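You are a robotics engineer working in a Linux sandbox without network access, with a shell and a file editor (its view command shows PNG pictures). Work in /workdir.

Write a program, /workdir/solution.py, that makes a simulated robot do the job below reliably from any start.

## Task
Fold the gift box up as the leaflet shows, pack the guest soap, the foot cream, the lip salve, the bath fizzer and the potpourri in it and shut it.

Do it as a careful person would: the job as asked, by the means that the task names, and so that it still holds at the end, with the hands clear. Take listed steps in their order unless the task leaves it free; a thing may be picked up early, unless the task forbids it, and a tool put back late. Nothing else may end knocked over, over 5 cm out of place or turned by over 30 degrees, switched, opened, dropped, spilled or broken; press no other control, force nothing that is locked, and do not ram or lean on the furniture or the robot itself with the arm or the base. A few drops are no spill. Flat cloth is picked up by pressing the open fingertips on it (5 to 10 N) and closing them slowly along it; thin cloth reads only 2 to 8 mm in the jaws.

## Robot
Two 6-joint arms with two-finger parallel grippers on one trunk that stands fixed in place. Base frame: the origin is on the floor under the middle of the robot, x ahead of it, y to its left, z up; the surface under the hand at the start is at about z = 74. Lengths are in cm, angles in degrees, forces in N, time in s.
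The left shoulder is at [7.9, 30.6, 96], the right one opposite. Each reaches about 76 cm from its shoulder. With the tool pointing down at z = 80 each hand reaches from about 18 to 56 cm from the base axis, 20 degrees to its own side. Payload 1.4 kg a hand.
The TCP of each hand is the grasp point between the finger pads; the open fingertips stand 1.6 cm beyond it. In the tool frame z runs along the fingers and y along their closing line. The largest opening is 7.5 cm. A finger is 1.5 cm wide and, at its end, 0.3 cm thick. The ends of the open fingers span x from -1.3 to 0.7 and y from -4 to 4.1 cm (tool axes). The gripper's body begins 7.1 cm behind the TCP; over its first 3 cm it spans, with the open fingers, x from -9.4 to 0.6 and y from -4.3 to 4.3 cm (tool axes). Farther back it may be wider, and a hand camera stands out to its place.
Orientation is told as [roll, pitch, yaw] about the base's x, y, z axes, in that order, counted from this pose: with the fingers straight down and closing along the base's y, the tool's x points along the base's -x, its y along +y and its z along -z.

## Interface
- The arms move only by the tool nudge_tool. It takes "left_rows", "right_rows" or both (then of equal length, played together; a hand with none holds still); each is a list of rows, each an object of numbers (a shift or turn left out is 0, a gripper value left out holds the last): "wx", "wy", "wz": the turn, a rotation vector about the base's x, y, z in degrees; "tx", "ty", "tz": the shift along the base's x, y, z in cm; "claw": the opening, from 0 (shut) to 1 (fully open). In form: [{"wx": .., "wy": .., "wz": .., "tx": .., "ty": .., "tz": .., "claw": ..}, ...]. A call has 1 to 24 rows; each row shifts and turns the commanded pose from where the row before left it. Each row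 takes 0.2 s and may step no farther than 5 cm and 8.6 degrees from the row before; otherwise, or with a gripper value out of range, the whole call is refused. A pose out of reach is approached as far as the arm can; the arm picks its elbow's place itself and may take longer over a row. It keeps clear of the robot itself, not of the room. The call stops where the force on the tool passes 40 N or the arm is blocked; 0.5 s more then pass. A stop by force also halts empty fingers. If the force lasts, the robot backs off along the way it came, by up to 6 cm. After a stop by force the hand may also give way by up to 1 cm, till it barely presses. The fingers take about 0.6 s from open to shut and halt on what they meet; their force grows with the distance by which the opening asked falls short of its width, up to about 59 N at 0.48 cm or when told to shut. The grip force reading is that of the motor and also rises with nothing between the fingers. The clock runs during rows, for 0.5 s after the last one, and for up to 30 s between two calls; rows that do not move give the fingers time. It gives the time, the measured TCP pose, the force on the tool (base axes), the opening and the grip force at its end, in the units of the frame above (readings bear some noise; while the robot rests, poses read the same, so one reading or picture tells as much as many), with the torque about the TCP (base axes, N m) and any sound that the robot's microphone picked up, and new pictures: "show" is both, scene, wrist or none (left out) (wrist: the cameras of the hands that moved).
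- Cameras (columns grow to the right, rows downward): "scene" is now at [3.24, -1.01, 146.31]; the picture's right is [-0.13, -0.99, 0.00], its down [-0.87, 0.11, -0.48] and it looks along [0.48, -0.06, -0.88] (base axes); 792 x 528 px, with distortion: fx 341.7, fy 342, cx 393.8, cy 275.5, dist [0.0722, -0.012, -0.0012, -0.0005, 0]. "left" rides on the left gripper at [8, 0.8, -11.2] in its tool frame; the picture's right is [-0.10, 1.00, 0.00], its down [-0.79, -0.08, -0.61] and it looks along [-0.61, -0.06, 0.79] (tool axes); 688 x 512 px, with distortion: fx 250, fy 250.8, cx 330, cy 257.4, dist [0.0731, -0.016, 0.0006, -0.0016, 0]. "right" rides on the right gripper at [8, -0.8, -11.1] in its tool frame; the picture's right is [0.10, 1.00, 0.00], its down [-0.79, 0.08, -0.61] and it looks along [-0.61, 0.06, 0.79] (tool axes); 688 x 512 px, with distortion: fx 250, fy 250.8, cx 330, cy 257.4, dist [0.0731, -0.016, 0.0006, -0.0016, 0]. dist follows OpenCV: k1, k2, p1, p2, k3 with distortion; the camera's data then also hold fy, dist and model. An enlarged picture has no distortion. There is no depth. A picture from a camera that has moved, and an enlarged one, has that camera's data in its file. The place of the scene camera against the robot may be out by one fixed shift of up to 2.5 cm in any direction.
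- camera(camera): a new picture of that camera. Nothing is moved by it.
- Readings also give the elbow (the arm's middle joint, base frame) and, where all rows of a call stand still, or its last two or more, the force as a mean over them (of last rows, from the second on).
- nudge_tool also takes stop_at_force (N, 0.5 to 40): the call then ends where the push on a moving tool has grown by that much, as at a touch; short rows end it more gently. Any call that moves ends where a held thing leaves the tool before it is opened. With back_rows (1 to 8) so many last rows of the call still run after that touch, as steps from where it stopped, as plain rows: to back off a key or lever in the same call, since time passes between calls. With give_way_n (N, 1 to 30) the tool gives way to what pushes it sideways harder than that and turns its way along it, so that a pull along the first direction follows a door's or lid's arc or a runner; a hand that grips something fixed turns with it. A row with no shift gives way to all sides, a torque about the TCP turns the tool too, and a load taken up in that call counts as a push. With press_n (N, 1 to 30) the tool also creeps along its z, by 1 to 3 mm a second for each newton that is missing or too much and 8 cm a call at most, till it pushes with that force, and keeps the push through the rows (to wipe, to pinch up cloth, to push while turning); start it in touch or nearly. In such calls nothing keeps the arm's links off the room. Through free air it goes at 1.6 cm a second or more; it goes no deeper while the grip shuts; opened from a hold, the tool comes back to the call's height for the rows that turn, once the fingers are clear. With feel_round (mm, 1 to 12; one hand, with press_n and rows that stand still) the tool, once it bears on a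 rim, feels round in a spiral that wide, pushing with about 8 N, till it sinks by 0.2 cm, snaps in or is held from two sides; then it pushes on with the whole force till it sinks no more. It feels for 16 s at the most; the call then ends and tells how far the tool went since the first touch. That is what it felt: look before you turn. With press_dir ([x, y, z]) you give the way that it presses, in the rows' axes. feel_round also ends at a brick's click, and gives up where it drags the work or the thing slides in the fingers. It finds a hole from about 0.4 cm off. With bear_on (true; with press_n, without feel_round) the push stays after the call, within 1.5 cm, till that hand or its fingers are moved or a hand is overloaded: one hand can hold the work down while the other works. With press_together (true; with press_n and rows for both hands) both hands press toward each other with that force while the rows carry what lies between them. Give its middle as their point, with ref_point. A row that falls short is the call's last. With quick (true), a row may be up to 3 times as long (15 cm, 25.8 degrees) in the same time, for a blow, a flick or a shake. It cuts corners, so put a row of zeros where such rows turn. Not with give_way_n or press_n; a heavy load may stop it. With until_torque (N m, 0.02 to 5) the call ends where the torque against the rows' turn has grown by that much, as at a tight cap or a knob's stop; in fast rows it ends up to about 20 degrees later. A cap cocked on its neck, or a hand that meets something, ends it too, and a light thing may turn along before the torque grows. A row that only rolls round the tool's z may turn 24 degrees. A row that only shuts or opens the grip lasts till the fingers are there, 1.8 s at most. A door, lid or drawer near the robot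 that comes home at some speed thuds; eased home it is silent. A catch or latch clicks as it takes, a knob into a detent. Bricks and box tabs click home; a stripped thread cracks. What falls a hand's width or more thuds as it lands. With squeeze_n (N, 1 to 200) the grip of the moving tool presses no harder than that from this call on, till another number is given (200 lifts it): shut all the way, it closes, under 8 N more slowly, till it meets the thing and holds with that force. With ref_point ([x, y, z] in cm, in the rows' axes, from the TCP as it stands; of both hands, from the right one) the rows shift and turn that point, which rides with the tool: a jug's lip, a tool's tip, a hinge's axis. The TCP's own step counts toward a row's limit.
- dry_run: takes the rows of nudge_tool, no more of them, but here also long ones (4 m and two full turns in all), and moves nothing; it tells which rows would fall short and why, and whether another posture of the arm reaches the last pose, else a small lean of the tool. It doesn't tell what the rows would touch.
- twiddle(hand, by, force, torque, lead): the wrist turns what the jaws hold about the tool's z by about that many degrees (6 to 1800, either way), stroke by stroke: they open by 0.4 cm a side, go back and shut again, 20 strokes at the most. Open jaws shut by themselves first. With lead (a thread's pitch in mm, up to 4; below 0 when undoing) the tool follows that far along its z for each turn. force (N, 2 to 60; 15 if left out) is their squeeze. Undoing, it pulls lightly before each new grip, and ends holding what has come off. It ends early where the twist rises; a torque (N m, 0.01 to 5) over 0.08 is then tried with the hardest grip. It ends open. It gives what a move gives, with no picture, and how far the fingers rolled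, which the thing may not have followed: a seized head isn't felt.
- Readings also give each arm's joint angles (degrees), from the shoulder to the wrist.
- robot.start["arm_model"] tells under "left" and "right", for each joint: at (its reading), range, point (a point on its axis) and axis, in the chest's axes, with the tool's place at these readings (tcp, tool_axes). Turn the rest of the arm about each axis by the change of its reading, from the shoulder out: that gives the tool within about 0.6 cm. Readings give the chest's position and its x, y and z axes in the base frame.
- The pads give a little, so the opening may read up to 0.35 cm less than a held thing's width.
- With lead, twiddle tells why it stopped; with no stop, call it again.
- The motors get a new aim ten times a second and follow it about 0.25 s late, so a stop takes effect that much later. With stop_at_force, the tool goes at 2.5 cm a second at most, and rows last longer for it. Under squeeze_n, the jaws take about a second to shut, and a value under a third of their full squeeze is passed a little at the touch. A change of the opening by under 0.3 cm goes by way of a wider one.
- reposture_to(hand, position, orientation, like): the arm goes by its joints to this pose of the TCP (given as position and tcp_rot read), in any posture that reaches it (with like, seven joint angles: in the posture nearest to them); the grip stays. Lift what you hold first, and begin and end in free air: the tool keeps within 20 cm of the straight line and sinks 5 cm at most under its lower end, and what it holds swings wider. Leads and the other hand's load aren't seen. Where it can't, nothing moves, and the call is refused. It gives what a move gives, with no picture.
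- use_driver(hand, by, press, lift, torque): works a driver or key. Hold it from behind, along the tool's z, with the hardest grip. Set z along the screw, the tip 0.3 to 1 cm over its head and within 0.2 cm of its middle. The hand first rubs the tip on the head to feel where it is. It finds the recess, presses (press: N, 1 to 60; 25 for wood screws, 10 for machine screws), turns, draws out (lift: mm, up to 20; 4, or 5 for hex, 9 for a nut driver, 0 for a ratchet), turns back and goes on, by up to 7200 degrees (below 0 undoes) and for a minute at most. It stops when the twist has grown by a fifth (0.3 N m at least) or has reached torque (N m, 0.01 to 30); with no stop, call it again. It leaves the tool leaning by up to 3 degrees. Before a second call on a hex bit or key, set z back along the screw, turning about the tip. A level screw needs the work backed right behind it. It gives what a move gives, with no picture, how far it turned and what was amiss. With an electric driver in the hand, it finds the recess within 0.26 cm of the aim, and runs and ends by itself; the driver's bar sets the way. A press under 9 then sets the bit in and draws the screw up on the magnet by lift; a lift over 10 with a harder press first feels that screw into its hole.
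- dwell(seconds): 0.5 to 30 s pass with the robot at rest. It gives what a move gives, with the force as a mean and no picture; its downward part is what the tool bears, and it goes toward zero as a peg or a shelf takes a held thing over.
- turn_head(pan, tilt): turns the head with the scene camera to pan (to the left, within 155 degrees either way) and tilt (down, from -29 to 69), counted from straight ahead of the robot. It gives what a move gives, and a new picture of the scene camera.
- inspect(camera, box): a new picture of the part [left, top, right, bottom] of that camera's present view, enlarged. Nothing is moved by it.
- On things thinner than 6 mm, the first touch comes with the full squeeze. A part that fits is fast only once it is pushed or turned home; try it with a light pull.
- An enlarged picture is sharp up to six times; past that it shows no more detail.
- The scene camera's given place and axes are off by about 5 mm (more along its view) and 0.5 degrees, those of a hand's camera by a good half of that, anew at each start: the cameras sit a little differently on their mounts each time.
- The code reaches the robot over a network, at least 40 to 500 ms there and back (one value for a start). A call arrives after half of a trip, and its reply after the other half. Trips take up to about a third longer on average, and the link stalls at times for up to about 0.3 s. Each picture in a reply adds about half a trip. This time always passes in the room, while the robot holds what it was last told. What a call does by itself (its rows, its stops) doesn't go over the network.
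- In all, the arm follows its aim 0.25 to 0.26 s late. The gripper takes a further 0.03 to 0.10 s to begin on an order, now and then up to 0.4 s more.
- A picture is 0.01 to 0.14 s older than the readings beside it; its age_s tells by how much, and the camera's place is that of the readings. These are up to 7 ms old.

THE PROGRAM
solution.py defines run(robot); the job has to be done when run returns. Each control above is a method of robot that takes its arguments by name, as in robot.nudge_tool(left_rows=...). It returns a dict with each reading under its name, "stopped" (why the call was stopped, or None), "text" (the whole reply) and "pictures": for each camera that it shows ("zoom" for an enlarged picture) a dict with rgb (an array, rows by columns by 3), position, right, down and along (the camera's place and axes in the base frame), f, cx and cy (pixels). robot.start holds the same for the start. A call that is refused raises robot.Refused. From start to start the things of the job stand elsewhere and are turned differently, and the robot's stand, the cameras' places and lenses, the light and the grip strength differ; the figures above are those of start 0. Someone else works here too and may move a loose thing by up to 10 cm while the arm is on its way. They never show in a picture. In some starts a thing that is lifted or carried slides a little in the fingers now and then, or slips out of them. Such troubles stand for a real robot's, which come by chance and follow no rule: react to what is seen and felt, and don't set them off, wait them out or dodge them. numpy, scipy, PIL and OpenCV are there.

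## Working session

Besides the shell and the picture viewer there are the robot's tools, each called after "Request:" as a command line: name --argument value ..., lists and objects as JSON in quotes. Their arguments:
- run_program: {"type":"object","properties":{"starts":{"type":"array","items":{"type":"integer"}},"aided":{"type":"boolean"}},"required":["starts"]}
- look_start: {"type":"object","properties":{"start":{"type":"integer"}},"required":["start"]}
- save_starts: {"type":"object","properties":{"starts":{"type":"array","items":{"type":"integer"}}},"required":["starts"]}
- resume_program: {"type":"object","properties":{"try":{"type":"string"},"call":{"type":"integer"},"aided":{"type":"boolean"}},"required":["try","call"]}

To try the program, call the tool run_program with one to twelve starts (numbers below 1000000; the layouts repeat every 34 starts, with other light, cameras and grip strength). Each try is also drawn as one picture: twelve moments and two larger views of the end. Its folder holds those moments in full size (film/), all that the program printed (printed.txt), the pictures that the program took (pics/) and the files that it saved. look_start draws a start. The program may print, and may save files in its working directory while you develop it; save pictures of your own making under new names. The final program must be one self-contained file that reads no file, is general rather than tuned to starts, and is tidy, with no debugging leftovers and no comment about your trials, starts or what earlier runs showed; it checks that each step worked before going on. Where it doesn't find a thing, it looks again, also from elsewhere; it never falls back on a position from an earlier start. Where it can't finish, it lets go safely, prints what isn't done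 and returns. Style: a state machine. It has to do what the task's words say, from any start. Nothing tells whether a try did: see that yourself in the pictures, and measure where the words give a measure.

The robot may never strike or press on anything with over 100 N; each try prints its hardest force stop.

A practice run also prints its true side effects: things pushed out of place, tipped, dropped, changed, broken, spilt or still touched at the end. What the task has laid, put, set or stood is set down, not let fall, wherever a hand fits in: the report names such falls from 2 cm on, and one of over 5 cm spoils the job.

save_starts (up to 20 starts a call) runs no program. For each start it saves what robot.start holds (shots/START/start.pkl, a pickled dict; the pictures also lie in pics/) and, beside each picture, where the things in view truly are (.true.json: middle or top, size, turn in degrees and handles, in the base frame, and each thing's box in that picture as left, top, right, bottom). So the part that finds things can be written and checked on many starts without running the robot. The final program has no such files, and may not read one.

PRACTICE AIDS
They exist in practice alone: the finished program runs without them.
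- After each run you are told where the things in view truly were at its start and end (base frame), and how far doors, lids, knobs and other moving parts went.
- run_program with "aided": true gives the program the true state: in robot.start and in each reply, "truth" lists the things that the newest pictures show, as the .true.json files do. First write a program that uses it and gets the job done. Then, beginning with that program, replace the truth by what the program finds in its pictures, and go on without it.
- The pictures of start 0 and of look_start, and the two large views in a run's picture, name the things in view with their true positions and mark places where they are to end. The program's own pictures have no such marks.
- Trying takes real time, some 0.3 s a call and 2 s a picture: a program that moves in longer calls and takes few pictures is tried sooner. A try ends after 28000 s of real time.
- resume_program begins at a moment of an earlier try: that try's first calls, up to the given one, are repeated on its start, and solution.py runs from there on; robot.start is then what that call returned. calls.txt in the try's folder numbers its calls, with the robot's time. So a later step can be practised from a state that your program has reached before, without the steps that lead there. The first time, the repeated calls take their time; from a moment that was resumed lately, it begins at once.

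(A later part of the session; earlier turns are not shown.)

View /workdir/runs/001_start0/leaf.png

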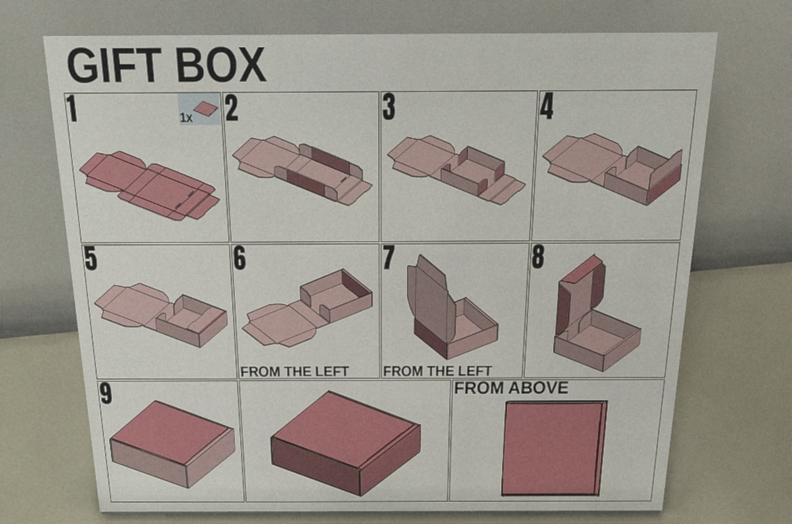

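View /workdir/runs/001_start0/l1.png

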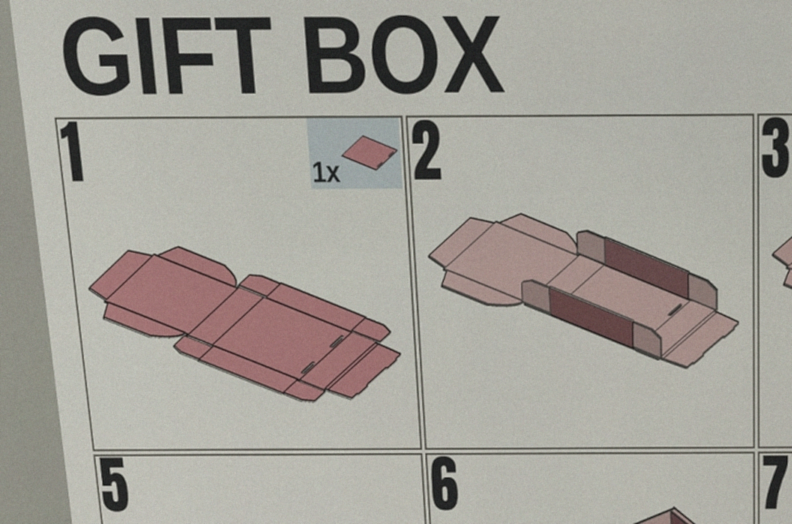

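View /workdir/runs/001_start0/l2.png

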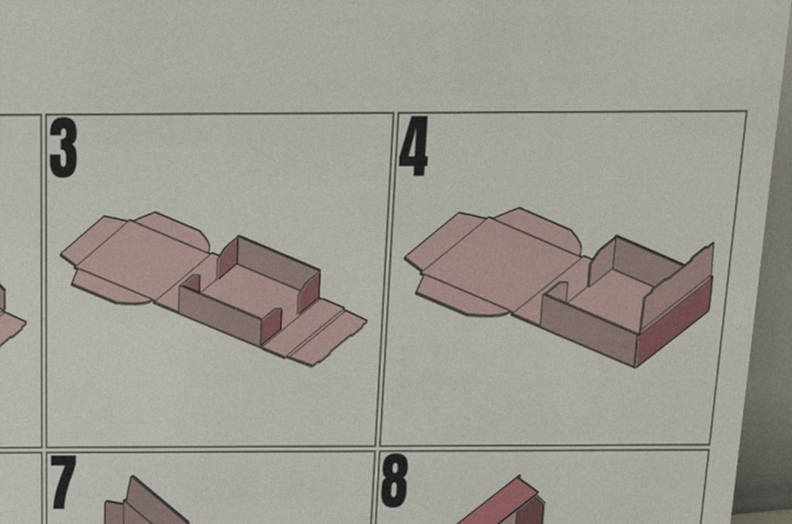

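View /workdir/runs/001_start0/l3.png

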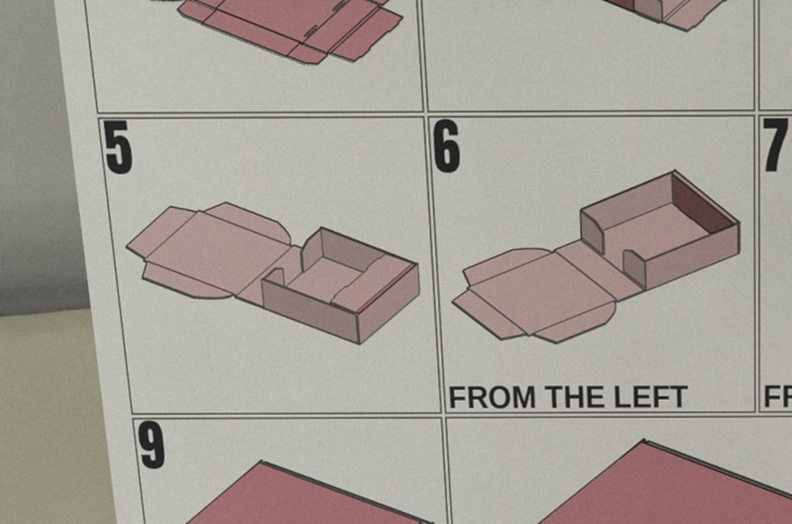

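View /workdir/runs/001_start0/l4.png

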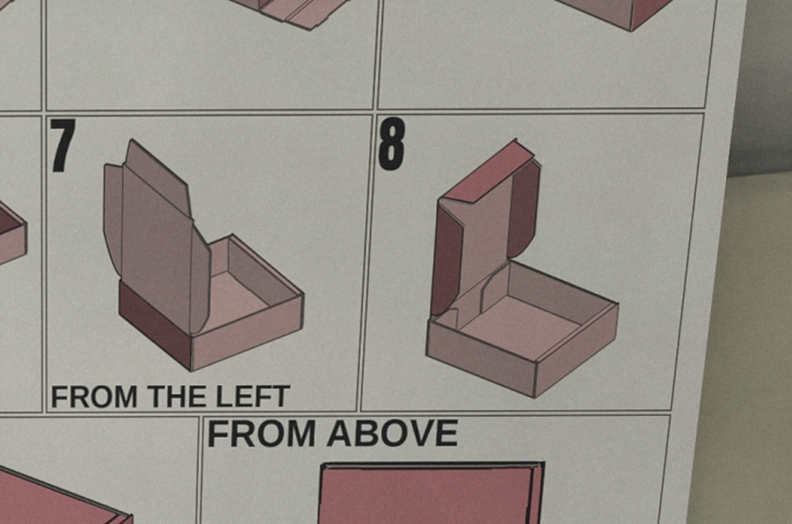

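View /workdir/runs/001_start0/l5.png

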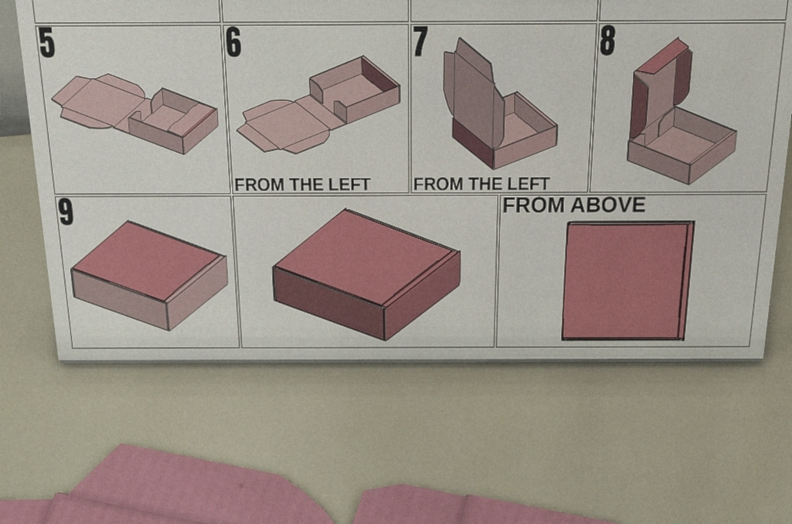

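View /workdir/runs/001_start0/blank.png

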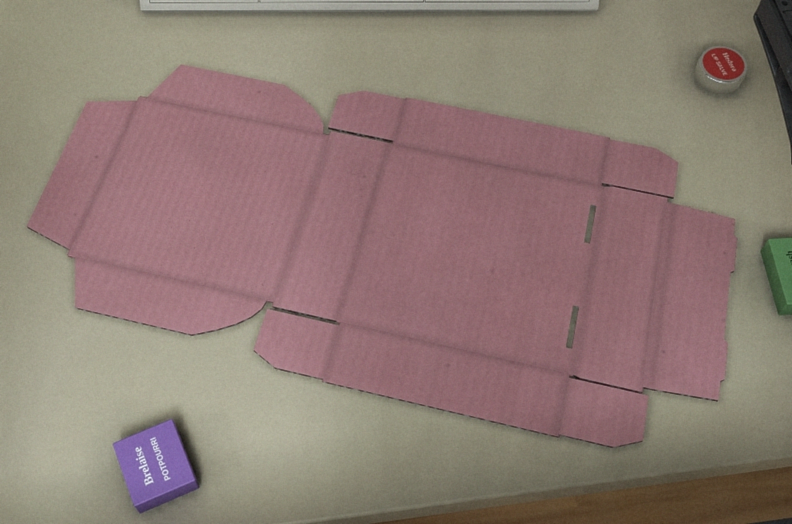

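View /workdir/runs/001_start0/film.png

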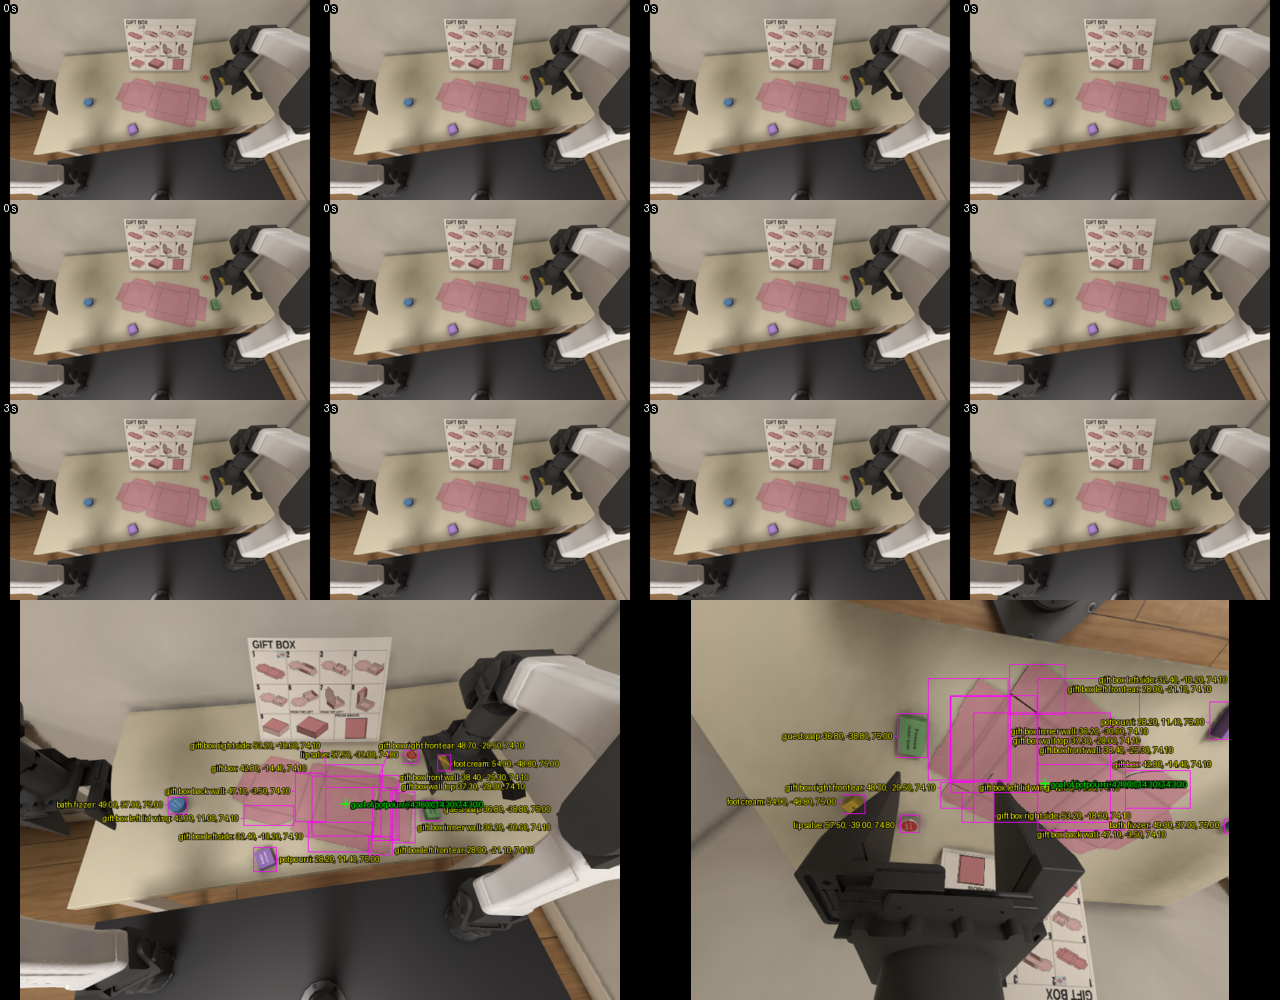

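```bash
cd /workdir; cat > sum.py <<'E'
import json,glob,pickle
import numpy as np
from PIL import Image
ims=[]
for s in range(20):
    T={}
    for c in ('scene','left','right'):
        for t in json.load(open(f'shots/{s}/pics/000_{c}.true.json'))['things']: T[t['name']]=t
    st=pickle.load(open(f'shots/{s}/start.pkl','rb'))
    print(s, st['chest position'], st['head pan, tilt'], st['left_position'],st['right_position'])
    for n,t in T.items():
        if 'size' in t and 'centre' in t: print('   ',n,t['centre'],t['size'],t['yaw'])
    ims.append(np.array(Image.open(f'shots/{s}/pics/000_scene.png').convert('RGB'))[30:430,80:720])
for k in range(2):
    a=ims[k*10:k*10+9]
    Image.fromarray(np.vstack([np.hstack(a[i*3:i*3+3]) for i in range(3)])).save(f'pics/m{k}.png')
E
python3 sum.py; python3 -c "import mujoco" ; pip list 2>/dev/null; which gcc g++ cc
```

```text
0 [-0.01, -0.01, 96.01] [-7.3, 61.2] [30.62, 39.03, 99.6] [32.19, -34.03, 95.15]
    gift box [42.8, -14.4, 74.1] [17.3, 18.3, 0.3] -22.0
    guest soap [36.8, -38.8, 75.0] [5.8, 4.0, 2.0] -4.0
    foot cream [54.9, -48.8, 75.0] [7.8, 3.0, 2.0] -142.0
    lip salve [57.5, -39.0, 74.8] [4.2, 4.2, 1.7] -171.0
    bath fizzer [49.0, 37.0, 75.0] [4.8, 4.8, 2.0] 44.0
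    potpourri [28.2, 11.4, 75.0] [5.0, 4.5, 2.0] 17.0
1 [-0.01, 0.0, 95.99] [7.8, 68.8] [33.55, 51.17, 95.41] [25.59, -46.73, 100.6]
    gift box [37.3, 1.4, 74.1] [17.3, 18.3, 0.3] 5.0
    guest soap [28.0, -28.6, 75.0] [5.8, 4.0, 2.0] 35.0
    foot cream [46.4, -26.6, 75.0] [7.8, 3.0, 2.0] -51.0
    lip salve [44.1, -41.9, 74.8] [4.2, 4.2, 1.7] 8.0
    bath fizzer [41.1, 45.9, 75.0] [4.8, 4.8, 2.0] -169.0
    potpourri [58.6, 37.3, 75.0] [5.0, 4.5, 2.0] 101.0
2 [-0.0, 0.01, 96.0] [5.4, 60.5] [25.9, 8.44, 100.48] [29.76, -15.04, 98.63]
    gift box [45.3, -1.1, 74.1] [17.3, 18.3, 0.3] 28.0
    guest soap [55.8, -38.1, 75.0] [5.8, 4.0, 2.0] -134.0
    foot cream [34.6, -32.4, 75.0] [7.8, 3.0, 2.0] -4.0
    lip salve [58.0, -28.0, 74.8] [4.2, 4.2, 1.7] 119.0
    bath fizzer [37.7, 39.4, 75.0] [4.8, 4.8, 2.0] -123.0
    potpourri [54.7, 33.8, 75.0] [5.0, 4.5, 2.0] -62.0
3 [0.01, 0.0, 96.01] [-12.1, 55.7] [26.83, 4.83, 95.26] [30.99, -24.35, 102.07]
    gift box [43.6, -15.7, 74.1] [17.3, 18.3, 0.3] -17.0
    guest soap [35.7, -46.4, 75.0] [5.8, 4.0, 2.0] -35.0
    foot cream [49.3, -47.5, 75.0] [7.8, 3.0, 2.0] 84.0
    lip salve [73.8, -29.7, 74.8] [4.2, 4.2, 1.7] -96.0
    bath fizzer [40.7, 25.8, 75.0] [4.8, 4.8, 2.0] 86.0
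    potpourri [53.4, 29.1, 75.0] [5.0, 4.5, 2.0] 90.0
4 [0.0, 0.0, 96.0] [-15.4, 61.3] [26.79, 6.16, 99.29] [32.57, -26.08, 99.47]
    gift box [50.1, -7.8, 74.1] [17.3, 18.3, 0.3] -24.0
    guest soap [41.4, -42.3, 75.0] [5.8, 4.0, 2.0] -79.0
    foot cream [51.8, -36.8, 75.0] [7.8, 3.0, 2.0] 77.0
    lip salve [43.4, -34.9, 74.8] [4.2, 4.2, 1.7] 161.0
    bath fizzer [33.9, 13.2, 75.0] [4.8, 4.8, 2.0] 168.0
    potpourri [37.2, 20.2, 75.0] [5.0, 4.5, 2.0] 87.0
5 [0.02, -0.01, 96.02] [-3.7, 62.6] [31.26, 11.5, 95.26] [29.57, -15.51, 99.62]
    gift box [35.4, 1.1, 74.1] [17.3, 18.3, 0.3] -1.0
    guest soap [33.6, -31.7, 75.0] [5.8, 4.0, 2.0] -98.0
    foot cream [50.8, -44.2, 75.0] [7.8, 3.0, 2.0] -55.0
    lip salve [50.1, -25.9, 74.8] [4.2, 4.2, 1.7] 77.0
    bath fizzer [54.4, 30.8, 75.0] [4.8, 4.8, 2.0] 106.0
    potpourri [45.3, 44.3, 75.0] [5.0, 4.5, 2.0] -86.0
6 [0.01, 0.0, 96.02] [-0.3, 55.8] [32.67, 52.15, 95.25] [35.01, -18.12, 95.2]
    gift box [50.7, -0.3, 74.1] [17.3, 18.3, 0.3] 16.0
    guest soap [69.4, -25.2, 75.0] [5.8, 4.0, 2.0] -111.0
    foot cream [36.6, -19.4, 75.0] [7.8, 3.0, 2.0] -83.0
    lip salve [43.1, -41.4, 74.8] [4.2, 4.2, 1.7] 164.0
    bath fizzer [55.8, 43.6, 75.0] [4.8, 4.8, 2.0] -50.0
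    potpourri [40.7, 42.0, 75.0] [5.0, 4.5, 2.0] 59.0
7 [-0.01, -0.01, 96.02] [-2.4, 57.6] [30.6, 12.83, 95.31] [33.4, -51.36, 95.37]
    gift box [36.7, 12.2, 74.1] [17.3, 18.3, 0.3] -160.0
    guest soap [29.0, -30.3, 75.0] [5.8, 4.0, 2.0] 86.0
    foot cream [38.2, -39.5, 75.0] [7.8, 3.0, 2.0] 28.0
    lip salve [60.8, -30.4, 74.8] [4.2, 4.2, 1.7] 6.0
    bath fizzer [37.7, 38.4, 75.0] [4.8, 4.8, 2.0] 51.0
    potpourri [51.9, 36.1, 75.0] [5.0, 4.5, 2.0] -179.0
8 [0.0, -0.01, 96.0] [-15.3, 56.9] [30.19, 39.17, 95.09] [34.76, -33.11, 95.31]
    gift box [36.1, -15.5, 74.1] [17.3, 18.3, 0.3] 2.0
    guest soap [32.0, -46.9, 75.0] [5.8, 4.0, 2.0] -132.0
    foot cream [48.2, -41.7, 75.0] [7.8, 3.0, 2.0] -42.0
    lip salve [67.4, -35.0, 74.8] [4.2, 4.2, 1.7] -157.0
    bath fizzer [53.7, 27.3, 75.0] [4.8, 4.8, 2.0] 59.0
    potpourri [37.6, 29.6, 75.0] [5.0, 4.5, 2.0] -145.0
9 [0.0, 0.02, 96.01] [2.3, 61.4] [26.94, 3.92, 99.0] [28.49, -56.85, 95.31]
    gift box [42.5, -7.5, 74.1] [17.3, 18.3, 0.3] -1.0
    guest soap [50.3, -32.5, 75.0] [5.8, 4.0, 2.0] 91.0
    foot cream [28.8, -29.9, 75.0] [7.8, 3.0, 2.0] -88.0
    lip salve [36.9, -38.0, 74.8] [4.2, 4.2, 1.7] -151.0
    bath fizzer [32.7, 35.5, 75.0] [4.8, 4.8, 2.0] -148.0
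    potpourri [57.0, 28.7, 75.0] [5.0, 4.5, 2.0] -102.0
10 [-0.0, -0.0, 96.01] [-7.8, 56.2] [27.42, 0.71, 98.13] [25.94, -29.69, 98.33]
    gift box [46.1, -20.1, 74.1] [17.3, 18.3, 0.3] 5.0
    guest soap [29.6, -52.1, 75.0] [5.8, 4.0, 2.0] -151.0
    foot cream [68.3, -36.6, 75.0] [7.8, 3.0, 2.0] -134.0
    lip salve [42.4, -50.5, 74.8] [4.2, 4.2, 1.7] 36.0
    bath fizzer [36.4, 32.7, 75.0] [4.8, 4.8, 2.0] -43.0
    potpourri [43.1, 22.7, 75.0] [5.0, 4.5, 2.0] 120.0
11 [0.01, -0.02, 96.0] [-8.7, 58.3] [26.94, 4.89, 95.32] [36.52, -26.47, 95.34]
    gift box [43.1, -12.8, 74.1] [17.3, 18.3, 0.3] 44.0
    guest soap [30.2, -38.3, 75.0] [5.8, 4.0, 2.0] 104.0
    foot cream [61.0, -40.4, 75.0] [7.8, 3.0, 2.0] 150.0
    lip salve [40.3, -37.4, 74.8] [4.2, 4.2, 1.7] -17.0
    bath fizzer [47.2, 15.4, 75.0] [4.8, 4.8, 2.0] -73.0
    potpourri [59.3, 38.5, 75.0] [5.0, 4.5, 2.0] -12.0
12 [-0.01, -0.01, 96.0] [8.6, 59.2] [33.26, 21.08, 95.17] [26.62, -5.95, 98.88]
    gift box [44.3, 6.7, 74.1] [17.3, 18.3, 0.3] -29.0
    guest soap [34.5, -16.0, 75.0] [5.8, 4.0, 2.0] 134.0
    foot cream [48.3, -30.0, 75.0] [7.8, 3.0, 2.0] -98.0
    lip salve [32.8, -24.0, 74.8] [4.2, 4.2, 1.7] 43.0
    bath fizzer [52.0, 46.9, 75.0] [4.8, 4.8, 2.0] 92.0
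    potpourri [60.6, 53.0, 75.0] [5.0, 4.5, 2.0] -43.0
13 [-0.01, 0.0, 95.99] [-7.2, 59.4] [26.56, 6.73, 98.51] [36.87, -31.05, 95.23]
    gift box [45.1, -10.2, 74.1] [17.3, 18.3, 0.3] -25.0
    guest soap [56.5, -33.6, 75.0] [5.8, 4.0, 2.0] 129.0
    foot cream [36.2, -35.8, 75.0] [7.8, 3.0, 2.0] 158.0
    lip salve [41.0, -45.7, 74.8] [4.2, 4.2, 1.7] -140.0
    bath fizzer [47.6, 31.6, 75.0] [4.8, 4.8, 2.0] 169.0
    potpourri [40.2, 23.9, 75.0] [5.0, 4.5, 2.0] -85.0
14 [-0.0, 0.01, 96.01] [-10.1, 50.9] [27.77, 44.28, 98.44] [28.75, -16.73, 101.3]
    gift box [46.8, -8.5, 74.1] [17.3, 18.3, 0.3] 23.0
    guest soap [65.0, -44.0, 75.0] [5.8, 4.0, 2.0] 57.0
    foot cream [49.7, -44.0, 75.0] [7.8, 3.0, 2.0] 113.0
    lip salve [68.0, -7.4, 74.8] [4.2, 4.2, 1.7] 39.0
    bath fizzer [46.3, 40.9, 75.0] [4.8, 4.8, 2.0] 60.0
    potpourri [65.7, 39.3, 75.0] [5.0, 4.5, 2.0] 174.0
15 [-0.01, 0.01, 95.99] [-2.1, 57.2] [27.72, 43.99, 98.31] [33.02, -21.53, 95.18]
    gift box [50.9, -7.2, 74.1] [17.3, 18.3, 0.3] 8.0
    guest soap [39.6, -29.9, 75.0] [5.8, 4.0, 2.0] 19.0
    foot cream [43.9, -41.2, 75.0] [7.8, 3.0, 2.0] 157.0
    lip salve [67.3, -32.6, 74.8] [4.2, 4.2, 1.7] -13.0
    bath fizzer [43.7, 41.1, 75.0] [4.8, 4.8, 2.0] -27.0
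    potpourri [51.5, 41.2, 75.0] [5.0, 4.5, 2.0] 67.0
16 [-0.01, 0.01, 95.98] [10.5, 64.4] [35.22, 18.1, 95.33] [26.31, -46.64, 95.15]
    gift box [45.0, 3.0, 74.1] [17.3, 18.3, 0.3] 34.0
    guest soap [62.0, -18.7, 75.0] [5.8, 4.0, 2.0] 14.0
    foot cream [61.2, -43.9, 75.0] [7.8, 3.0, 2.0] -77.0
    lip salve [61.1, -30.3, 74.8] [4.2, 4.2, 1.7] 83.0
    bath fizzer [41.6, 44.5, 75.0] [4.8, 4.8, 2.0] -102.0
    potpourri [62.4, 37.6, 75.0] [5.0, 4.5, 2.0] 81.0
17 [0.02, -0.02, 96.0] [19.7, 63.2] [31.74, 10.25, 95.33] [31.65, -53.28, 95.13]
    gift box [40.6, -6.1, 74.1] [17.3, 18.3, 0.3] 21.0
    guest soap [55.8, -32.1, 75.0] [5.8, 4.0, 2.0] -103.0
    foot cream [45.5, -32.4, 75.0] [7.8, 3.0, 2.0] -32.0
    lip salve [63.8, -22.6, 74.8] [4.2, 4.2, 1.7] -176.0
    bath fizzer [41.2, 51.2, 75.0] [4.8, 4.8, 2.0] 120.0
    potpourri [48.9, 37.9, 75.0] [5.0, 4.5, 2.0] 25.0
18 [0.0, -0.01, 96.0] [2.1, 60.9] [31.16, 12.26, 95.2] [34.97, -18.29, 95.22]
    gift box [39.6, -1.7, 74.1] [17.3, 18.3, 0.3] -13.0
    guest soap [46.5, -38.8, 75.0] [5.8, 4.0, 2.0] -6.0
    foot cream [33.3, -29.7, 75.0] [7.8, 3.0, 2.0] 123.0
    lip salve [33.1, -41.6, 74.8] [4.2, 4.2, 1.7] -133.0
    bath fizzer [33.3, 50.7, 75.0] [4.8, 4.8, 2.0] -109.0
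    potpourri [27.2, 33.1, 75.0] [5.0, 4.5, 2.0] -2.0
19 [0.0, -0.0, 95.99] [3.3, 54.2] [29.09, 41.92, 95.05] [36.06, -21.78, 95.31]
    gift box [47.6, -13.7, 74.1] [17.3, 18.3, 0.3] 3.0
    guest soap [62.9, -43.7, 75.0] [5.8, 4.0, 2.0] 123.0
    foot cream [35.5, -40.6, 75.0] [7.8, 3.0, 2.0] 119.0
    lip salve [66.5, -27.2, 74.8] [4.2, 4.2, 1.7] 59.0
    bath fizzer [44.0, 44.0, 75.0] [4.8, 4.8, 2.0] 11.0
    potpourri [54.5, 26.7, 75.0] [5.0, 4.5, 2.0] 135.0which: no gcc in (/usr/local/sbin:/usr/local/bin:/usr/sbin:/usr/bin:/sbin:/bin)
which: no g++ in (/usr/local/sbin:/usr/local/bin:/usr/sbin:/usr/bin:/sbin:/bin)
which: no cc in (/usr/local/sbin:/usr/local/bin:/usr/sbin:/usr/bin:/sbin:/bin)
```

View /workdir/pics/m0.png

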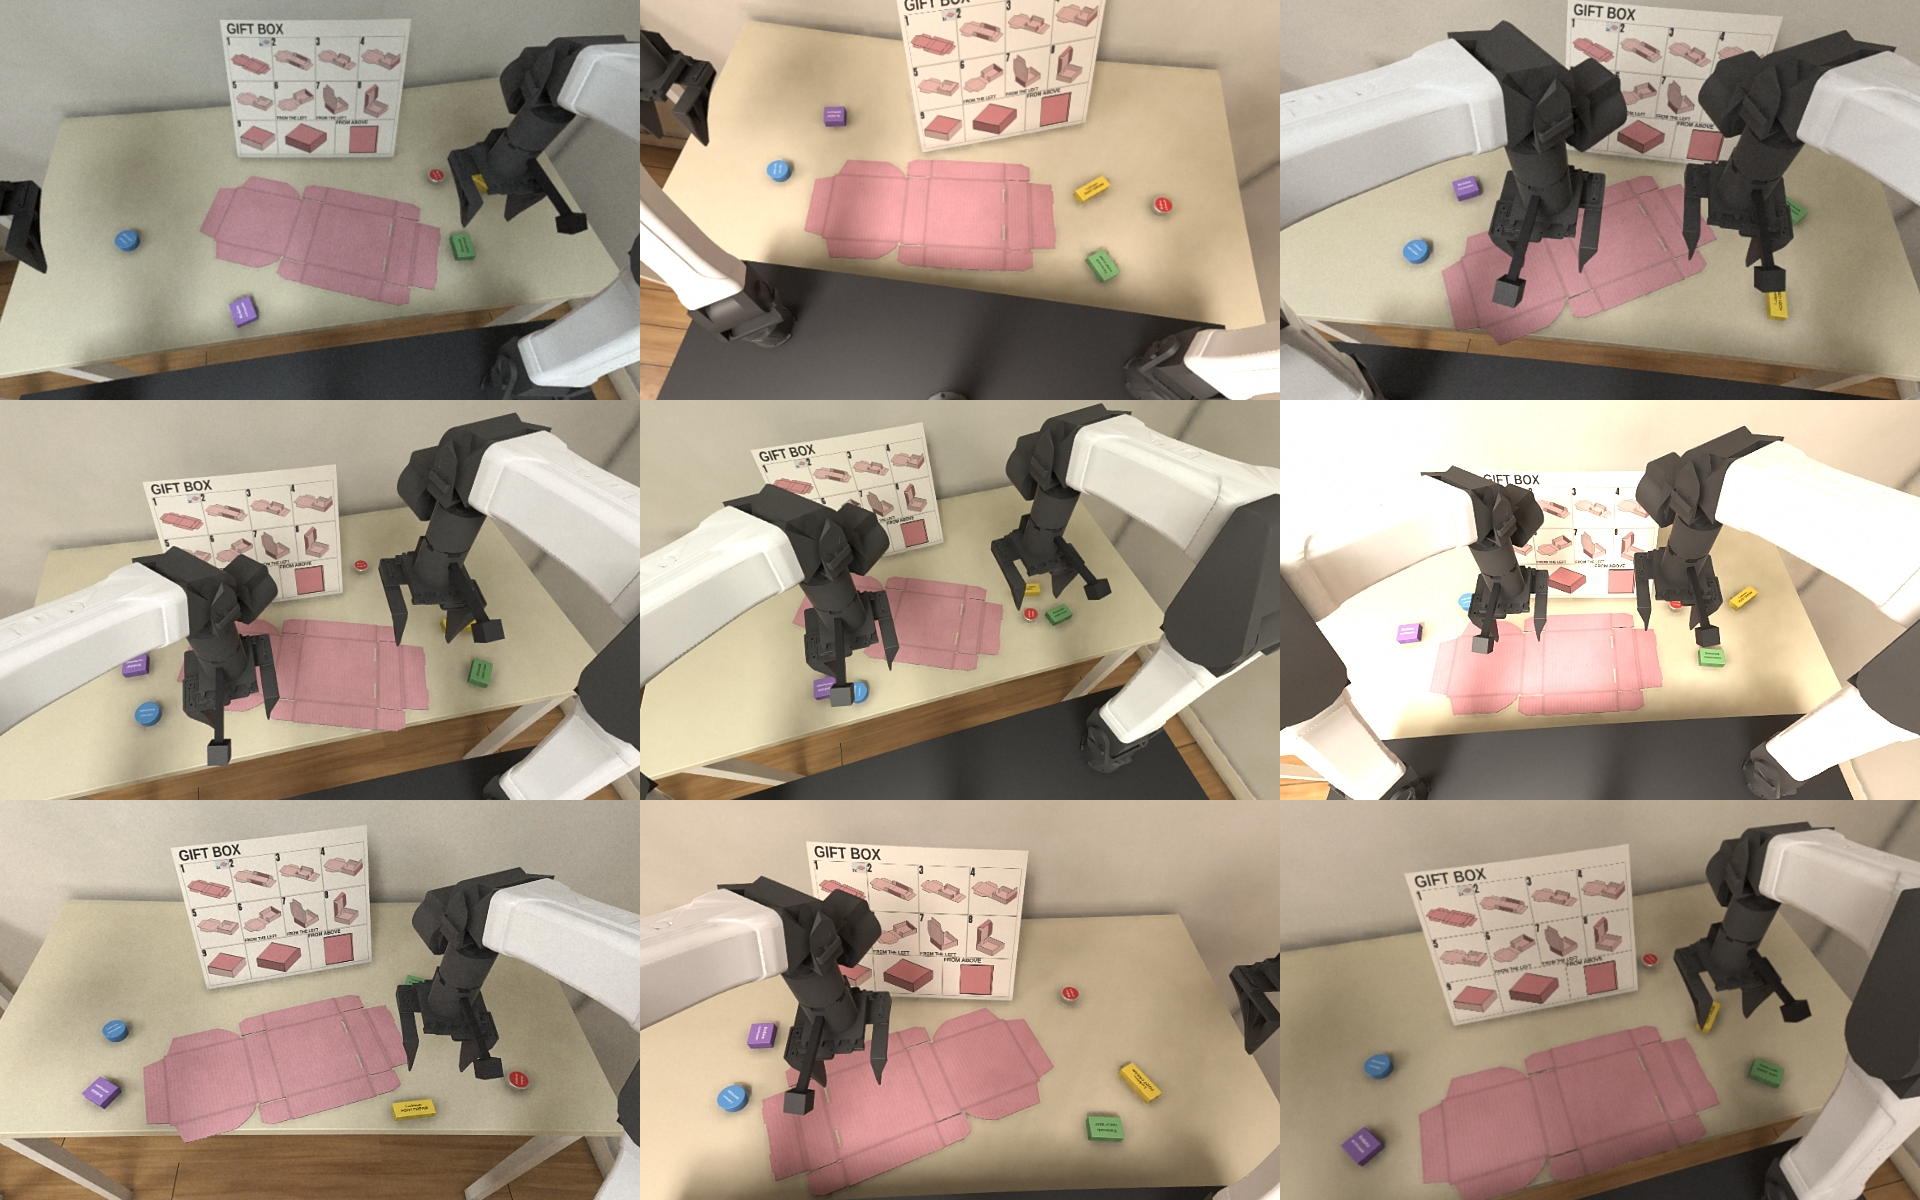

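View /workdir/pics/m1.png

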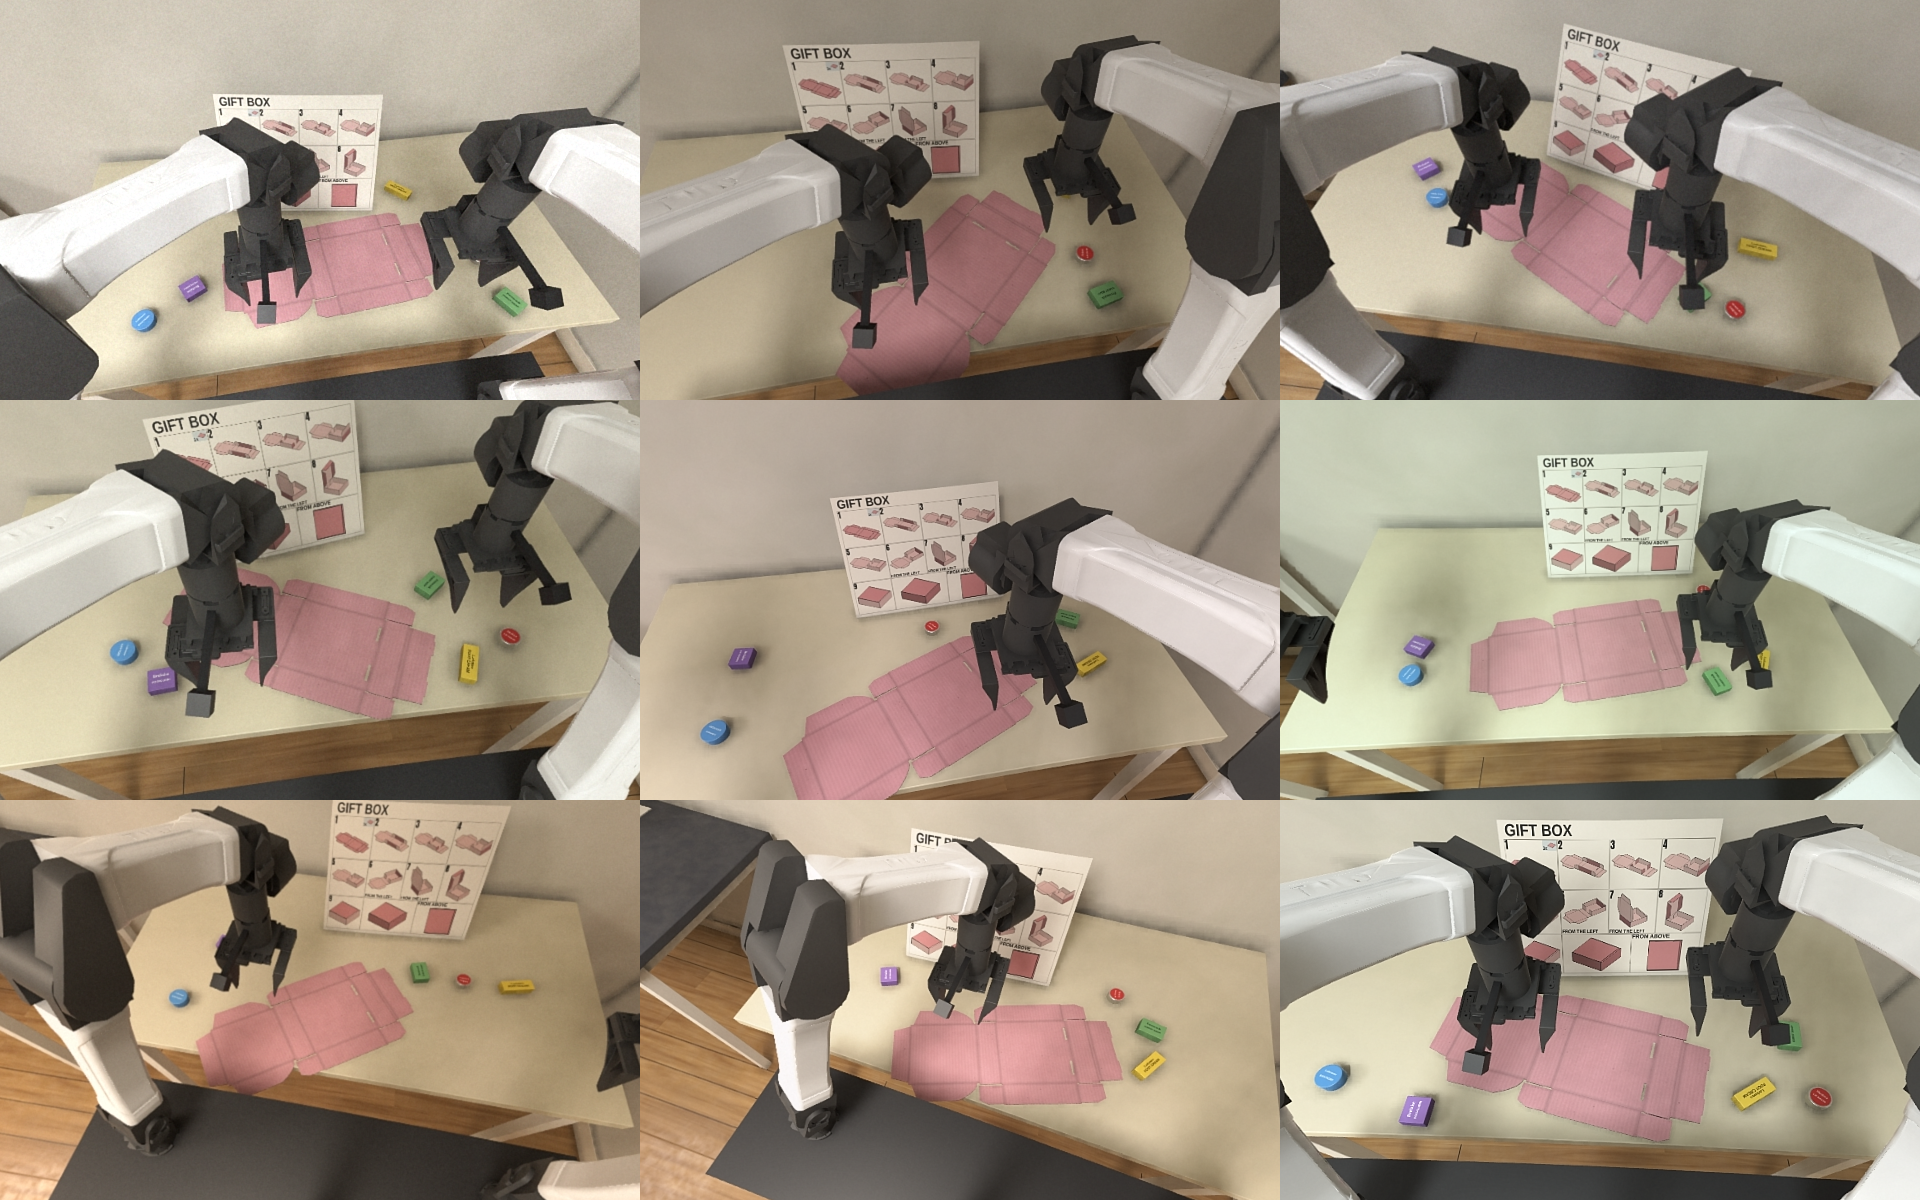

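Request:
run_program --starts '[0]' --aided true

```text
start 0: the program ran to its end; ended at 25 s after 34 calls; force stops 0; side effects: none; picture: runs/003_start0/film.png
truly, at the start (base frame, cm): gift box middle [42.8, -14.4, 74.1], turned -22.0 degrees; guest soap middle [36.8, -38.8, 75.0], turned -4.0 degrees; gift box inside top [42.8, -14.3, 74.3], turned -22.0 degrees; foot cream middle [54.9, -48.8, 75.0], turned -142.0 degrees; lip salve middle [57.5, -39.0, 74.8], turned -171.0 degrees; bath fizzer middle [49.0, 37.0, 75.0], turned 44.0 degrees; potpourri middle [28.2, 11.4, 75.0], turned 17.0 degrees; gift box inner wall middle [36.2, -30.6, 74.1], turned to 0.0 degrees (shut 90.0, open 0.0); gift box wall top middle [37.3, -28.0, 74.1], turned to -0.0 degrees (shut 90.0, open 0.0); gift box front wall middle [38.4, -25.3, 74.1], turned to -0.0 degrees (shut 90.0, open 0.0); gift box left front ear middle [28.0, -21.1, 74.1], turned to -0.0 degrees (shut 90.0, open 0.0); gift box right front ear middle [48.7, -29.5, 74.1], turned to -0.0 degrees (shut 90.0, open 0.0); gift box left side middle [32.4, -10.2, 74.1], turned to 0.0 degrees (shut 90.0, open 0.0); gift box right side middle [53.2, -18.6, 74.1], turned to 0.0 degrees (shut 90.0, open 0.0); gift box left lid wing middle [42.0, 11.0, 74.1], turned to 0.0 degrees (shut 90.0, open 0.0); gift box back wall middle [47.1, -3.5, 74.1], turned to -0.0 degrees (shut 90.0, open 0.0)
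truly, at the end (base frame, cm): gift box middle [42.8, -14.4, 74.1], turned -22.0 degrees; guest soap middle [36.8, -38.8, 75.0], turned -4.0 degrees; gift box inside top [42.8, -14.3, 74.3], turned -22.0 degrees; foot cream middle [54.9, -48.8, 75.0], turned -142.0 degrees; lip salve middle [57.5, -39.0, 74.8], turned -171.0 degrees; bath fizzer middle [49.0, 37.0, 75.0], turned 44.0 degrees; potpourri middle [28.2, 11.4, 75.0], turned 17.0 degrees; gift box inner wall middle [36.2, -30.6, 74.1], turned to 0.0 degrees (shut 90.0, open 0.0); gift box wall top middle [37.3, -28.0, 74.1], turned to -0.0 degrees (shut 90.0, open 0.0); gift box right front ear middle [48.7, -29.5, 74.1], turned to -0.0 degrees (shut 90.0, open 0.0); gift box front wall middle [38.4, -25.3, 74.1], turned to -0.0 degrees (shut 90.0, open 0.0); gift box left front ear middle [28.0, -21.1, 74.1], turned to -0.0 degrees (shut 90.0, open 0.0); gift box right side middle [53.2, -18.6, 74.1], turned to 0.0 degrees (shut 90.0, open 0.0); gift box left side middle [32.4, -10.2, 74.1], turned to 0.0 degrees (shut 90.0, open 0.0); gift box left lid wing middle [42.0, 11.0, 74.1], turned to 0.0 degrees (shut 90.0, open 0.0); gift box lid flap middle [55.4, 16.8, 74.1], turned to 0.0 degrees (shut 90.0, open 0.0)
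truly, parts that move: gift box inner wall turns from 90 (shut) to 0 (open) degrees: 0 at the start, 0 to 0 on the way, 0 at the end; gift box wall top turns from 90 (shut) to 0 (open) degrees: -0 at the start, -0 to -0 on the way, -0 at the end; gift box front wall turns from 90 (shut) to 0 (open) degrees: -0 at the start, -0 to -0 on the way, -0 at the end; gift box left front ear turns from 90 (shut) to 0 (open) degrees: -0 at the start, -0 to -0 on the way, -0 at the end; gift box right front ear turns from 90 (shut) to 0 (open) degrees: -0 at the start, -0 to -0 on the way, -0 at the end; gift box left side turns from 90 (shut) to 0 (open) degrees: 0 at the start, 0 to 0 on the way, 0 at the end; gift box right side turns from 90 (shut) to 0 (open) degrees: 0 at the start, 0 to 0 on the way, 0 at the end; gift box left lid wing turns from 90 (shut) to 0 (open) degrees: 0 at the start, 0 to 0 on the way, 0 at the end
0.1 | left_joint angles: [-16.8, 6.9, 0.0, 93.7, 79.3, 90.8, -16.7] | left_elbow: [10.89, 31.49, 122.2] | right_position: [38.38, -41.8, 94.41] | right_tcp_rot: [-0.3, -0.5, 0.4] | right_force: [-4.9, 1.9, -2.6] | right_ft_torque: [-0.06, -0.09, -0.07] | right_grip_width: 7.51 | right_grasp_force: 0.0 | right_joint angles: [-17.7, 25.1, 0.0, 81.9, 72.4, 90.1, -18.1] | right_elbow: [18.61, -34.0, 119.9] | right joints allow a turn about the tool's z of: [140.0, -100.0] | chest position: [-0.01, -0.01, 96.01] | chest axes: [[1.0, 0.0, 0.0], [0.0, 1.0, 0.0], [0.0, 0.0, 1.0]] | head pan, tilt: [-7.3, 61.2]
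['gift box', 'guest soap', 'gift box inside', 'foot cream', 'lip salve', 'bath fizzer', 'potpourri', 'gift box inner wall', 'gift box wall top', 'gift box right front ear', 'gift box front wall', 'gift box left front ear', 'gift box right side', 'gift box left side', 'gift box left lid wing', 'gift box lid flap']
['gift box', 'guest soap', 'gift box inside', 'foot cream', 'lip salve', 'bath fizzer', 'potpourri', 'gift box inner wall', 'gift box wall top', 'gift box right front ear', 'gift box front wall', 'gift box left front ear', 'gift box right side', 'gift box left side', 'gift box left lid wing', 'gift box lid flap']
['gift box', 'guest soap', 'gift box inside', 'foot cream', 'lip salve', 'bath fizzer', 'potpourri', 'gift box inner wall', 'gift box wall top', 'gift box right front ear', 'gift box front wall', 'gift box left front ear', 'gift box right side', 'gift box left side', 'gift box left lid wing', 'gift box lid flap']
['gift box', 'guest soap', 'gift box inside', 'foot cream', 'lip salve', 'bath fizzer', 'potpourri', 'gift box inner wall', 'gift box wall top', 'gift box right front ear', 'gift box front wall', 'gift box left front ear', 'gift box right side', 'gift box left side', 'gift box left lid wing', 'gift box lid flap']
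['gift box', 'guest soap', 'gift box inside', 'foot cream', 'lip salve', 'bath fizzer', 'potpourri', 'gift box inner wall', 'gift box wall top', 'gift box right front ear', 'gift box front wall', 'gift box left front ear', 'gift box right side', 'gift box left side', 'gift box left lid wing', 'gift box lid flap']
['gift box', 'guest soap', 'gift box inside', 'foot cream', 'lip salve', 'bath fizzer', 'potpourri', 'gift box inner wall', 'gift box wall top', 'gift box right front ear', 'gift box front wall', 'gift box left front ear', 'gift box right side', 'gift box left side', 'gift box left lid wing', 'gift box lid flap']
```

```bash
cd /workdir; head -c 6000 runs/002*/printed.txt
```

```text
head: cannot open 'runs/002*/printed.txt' for reading: No such file or directory
```

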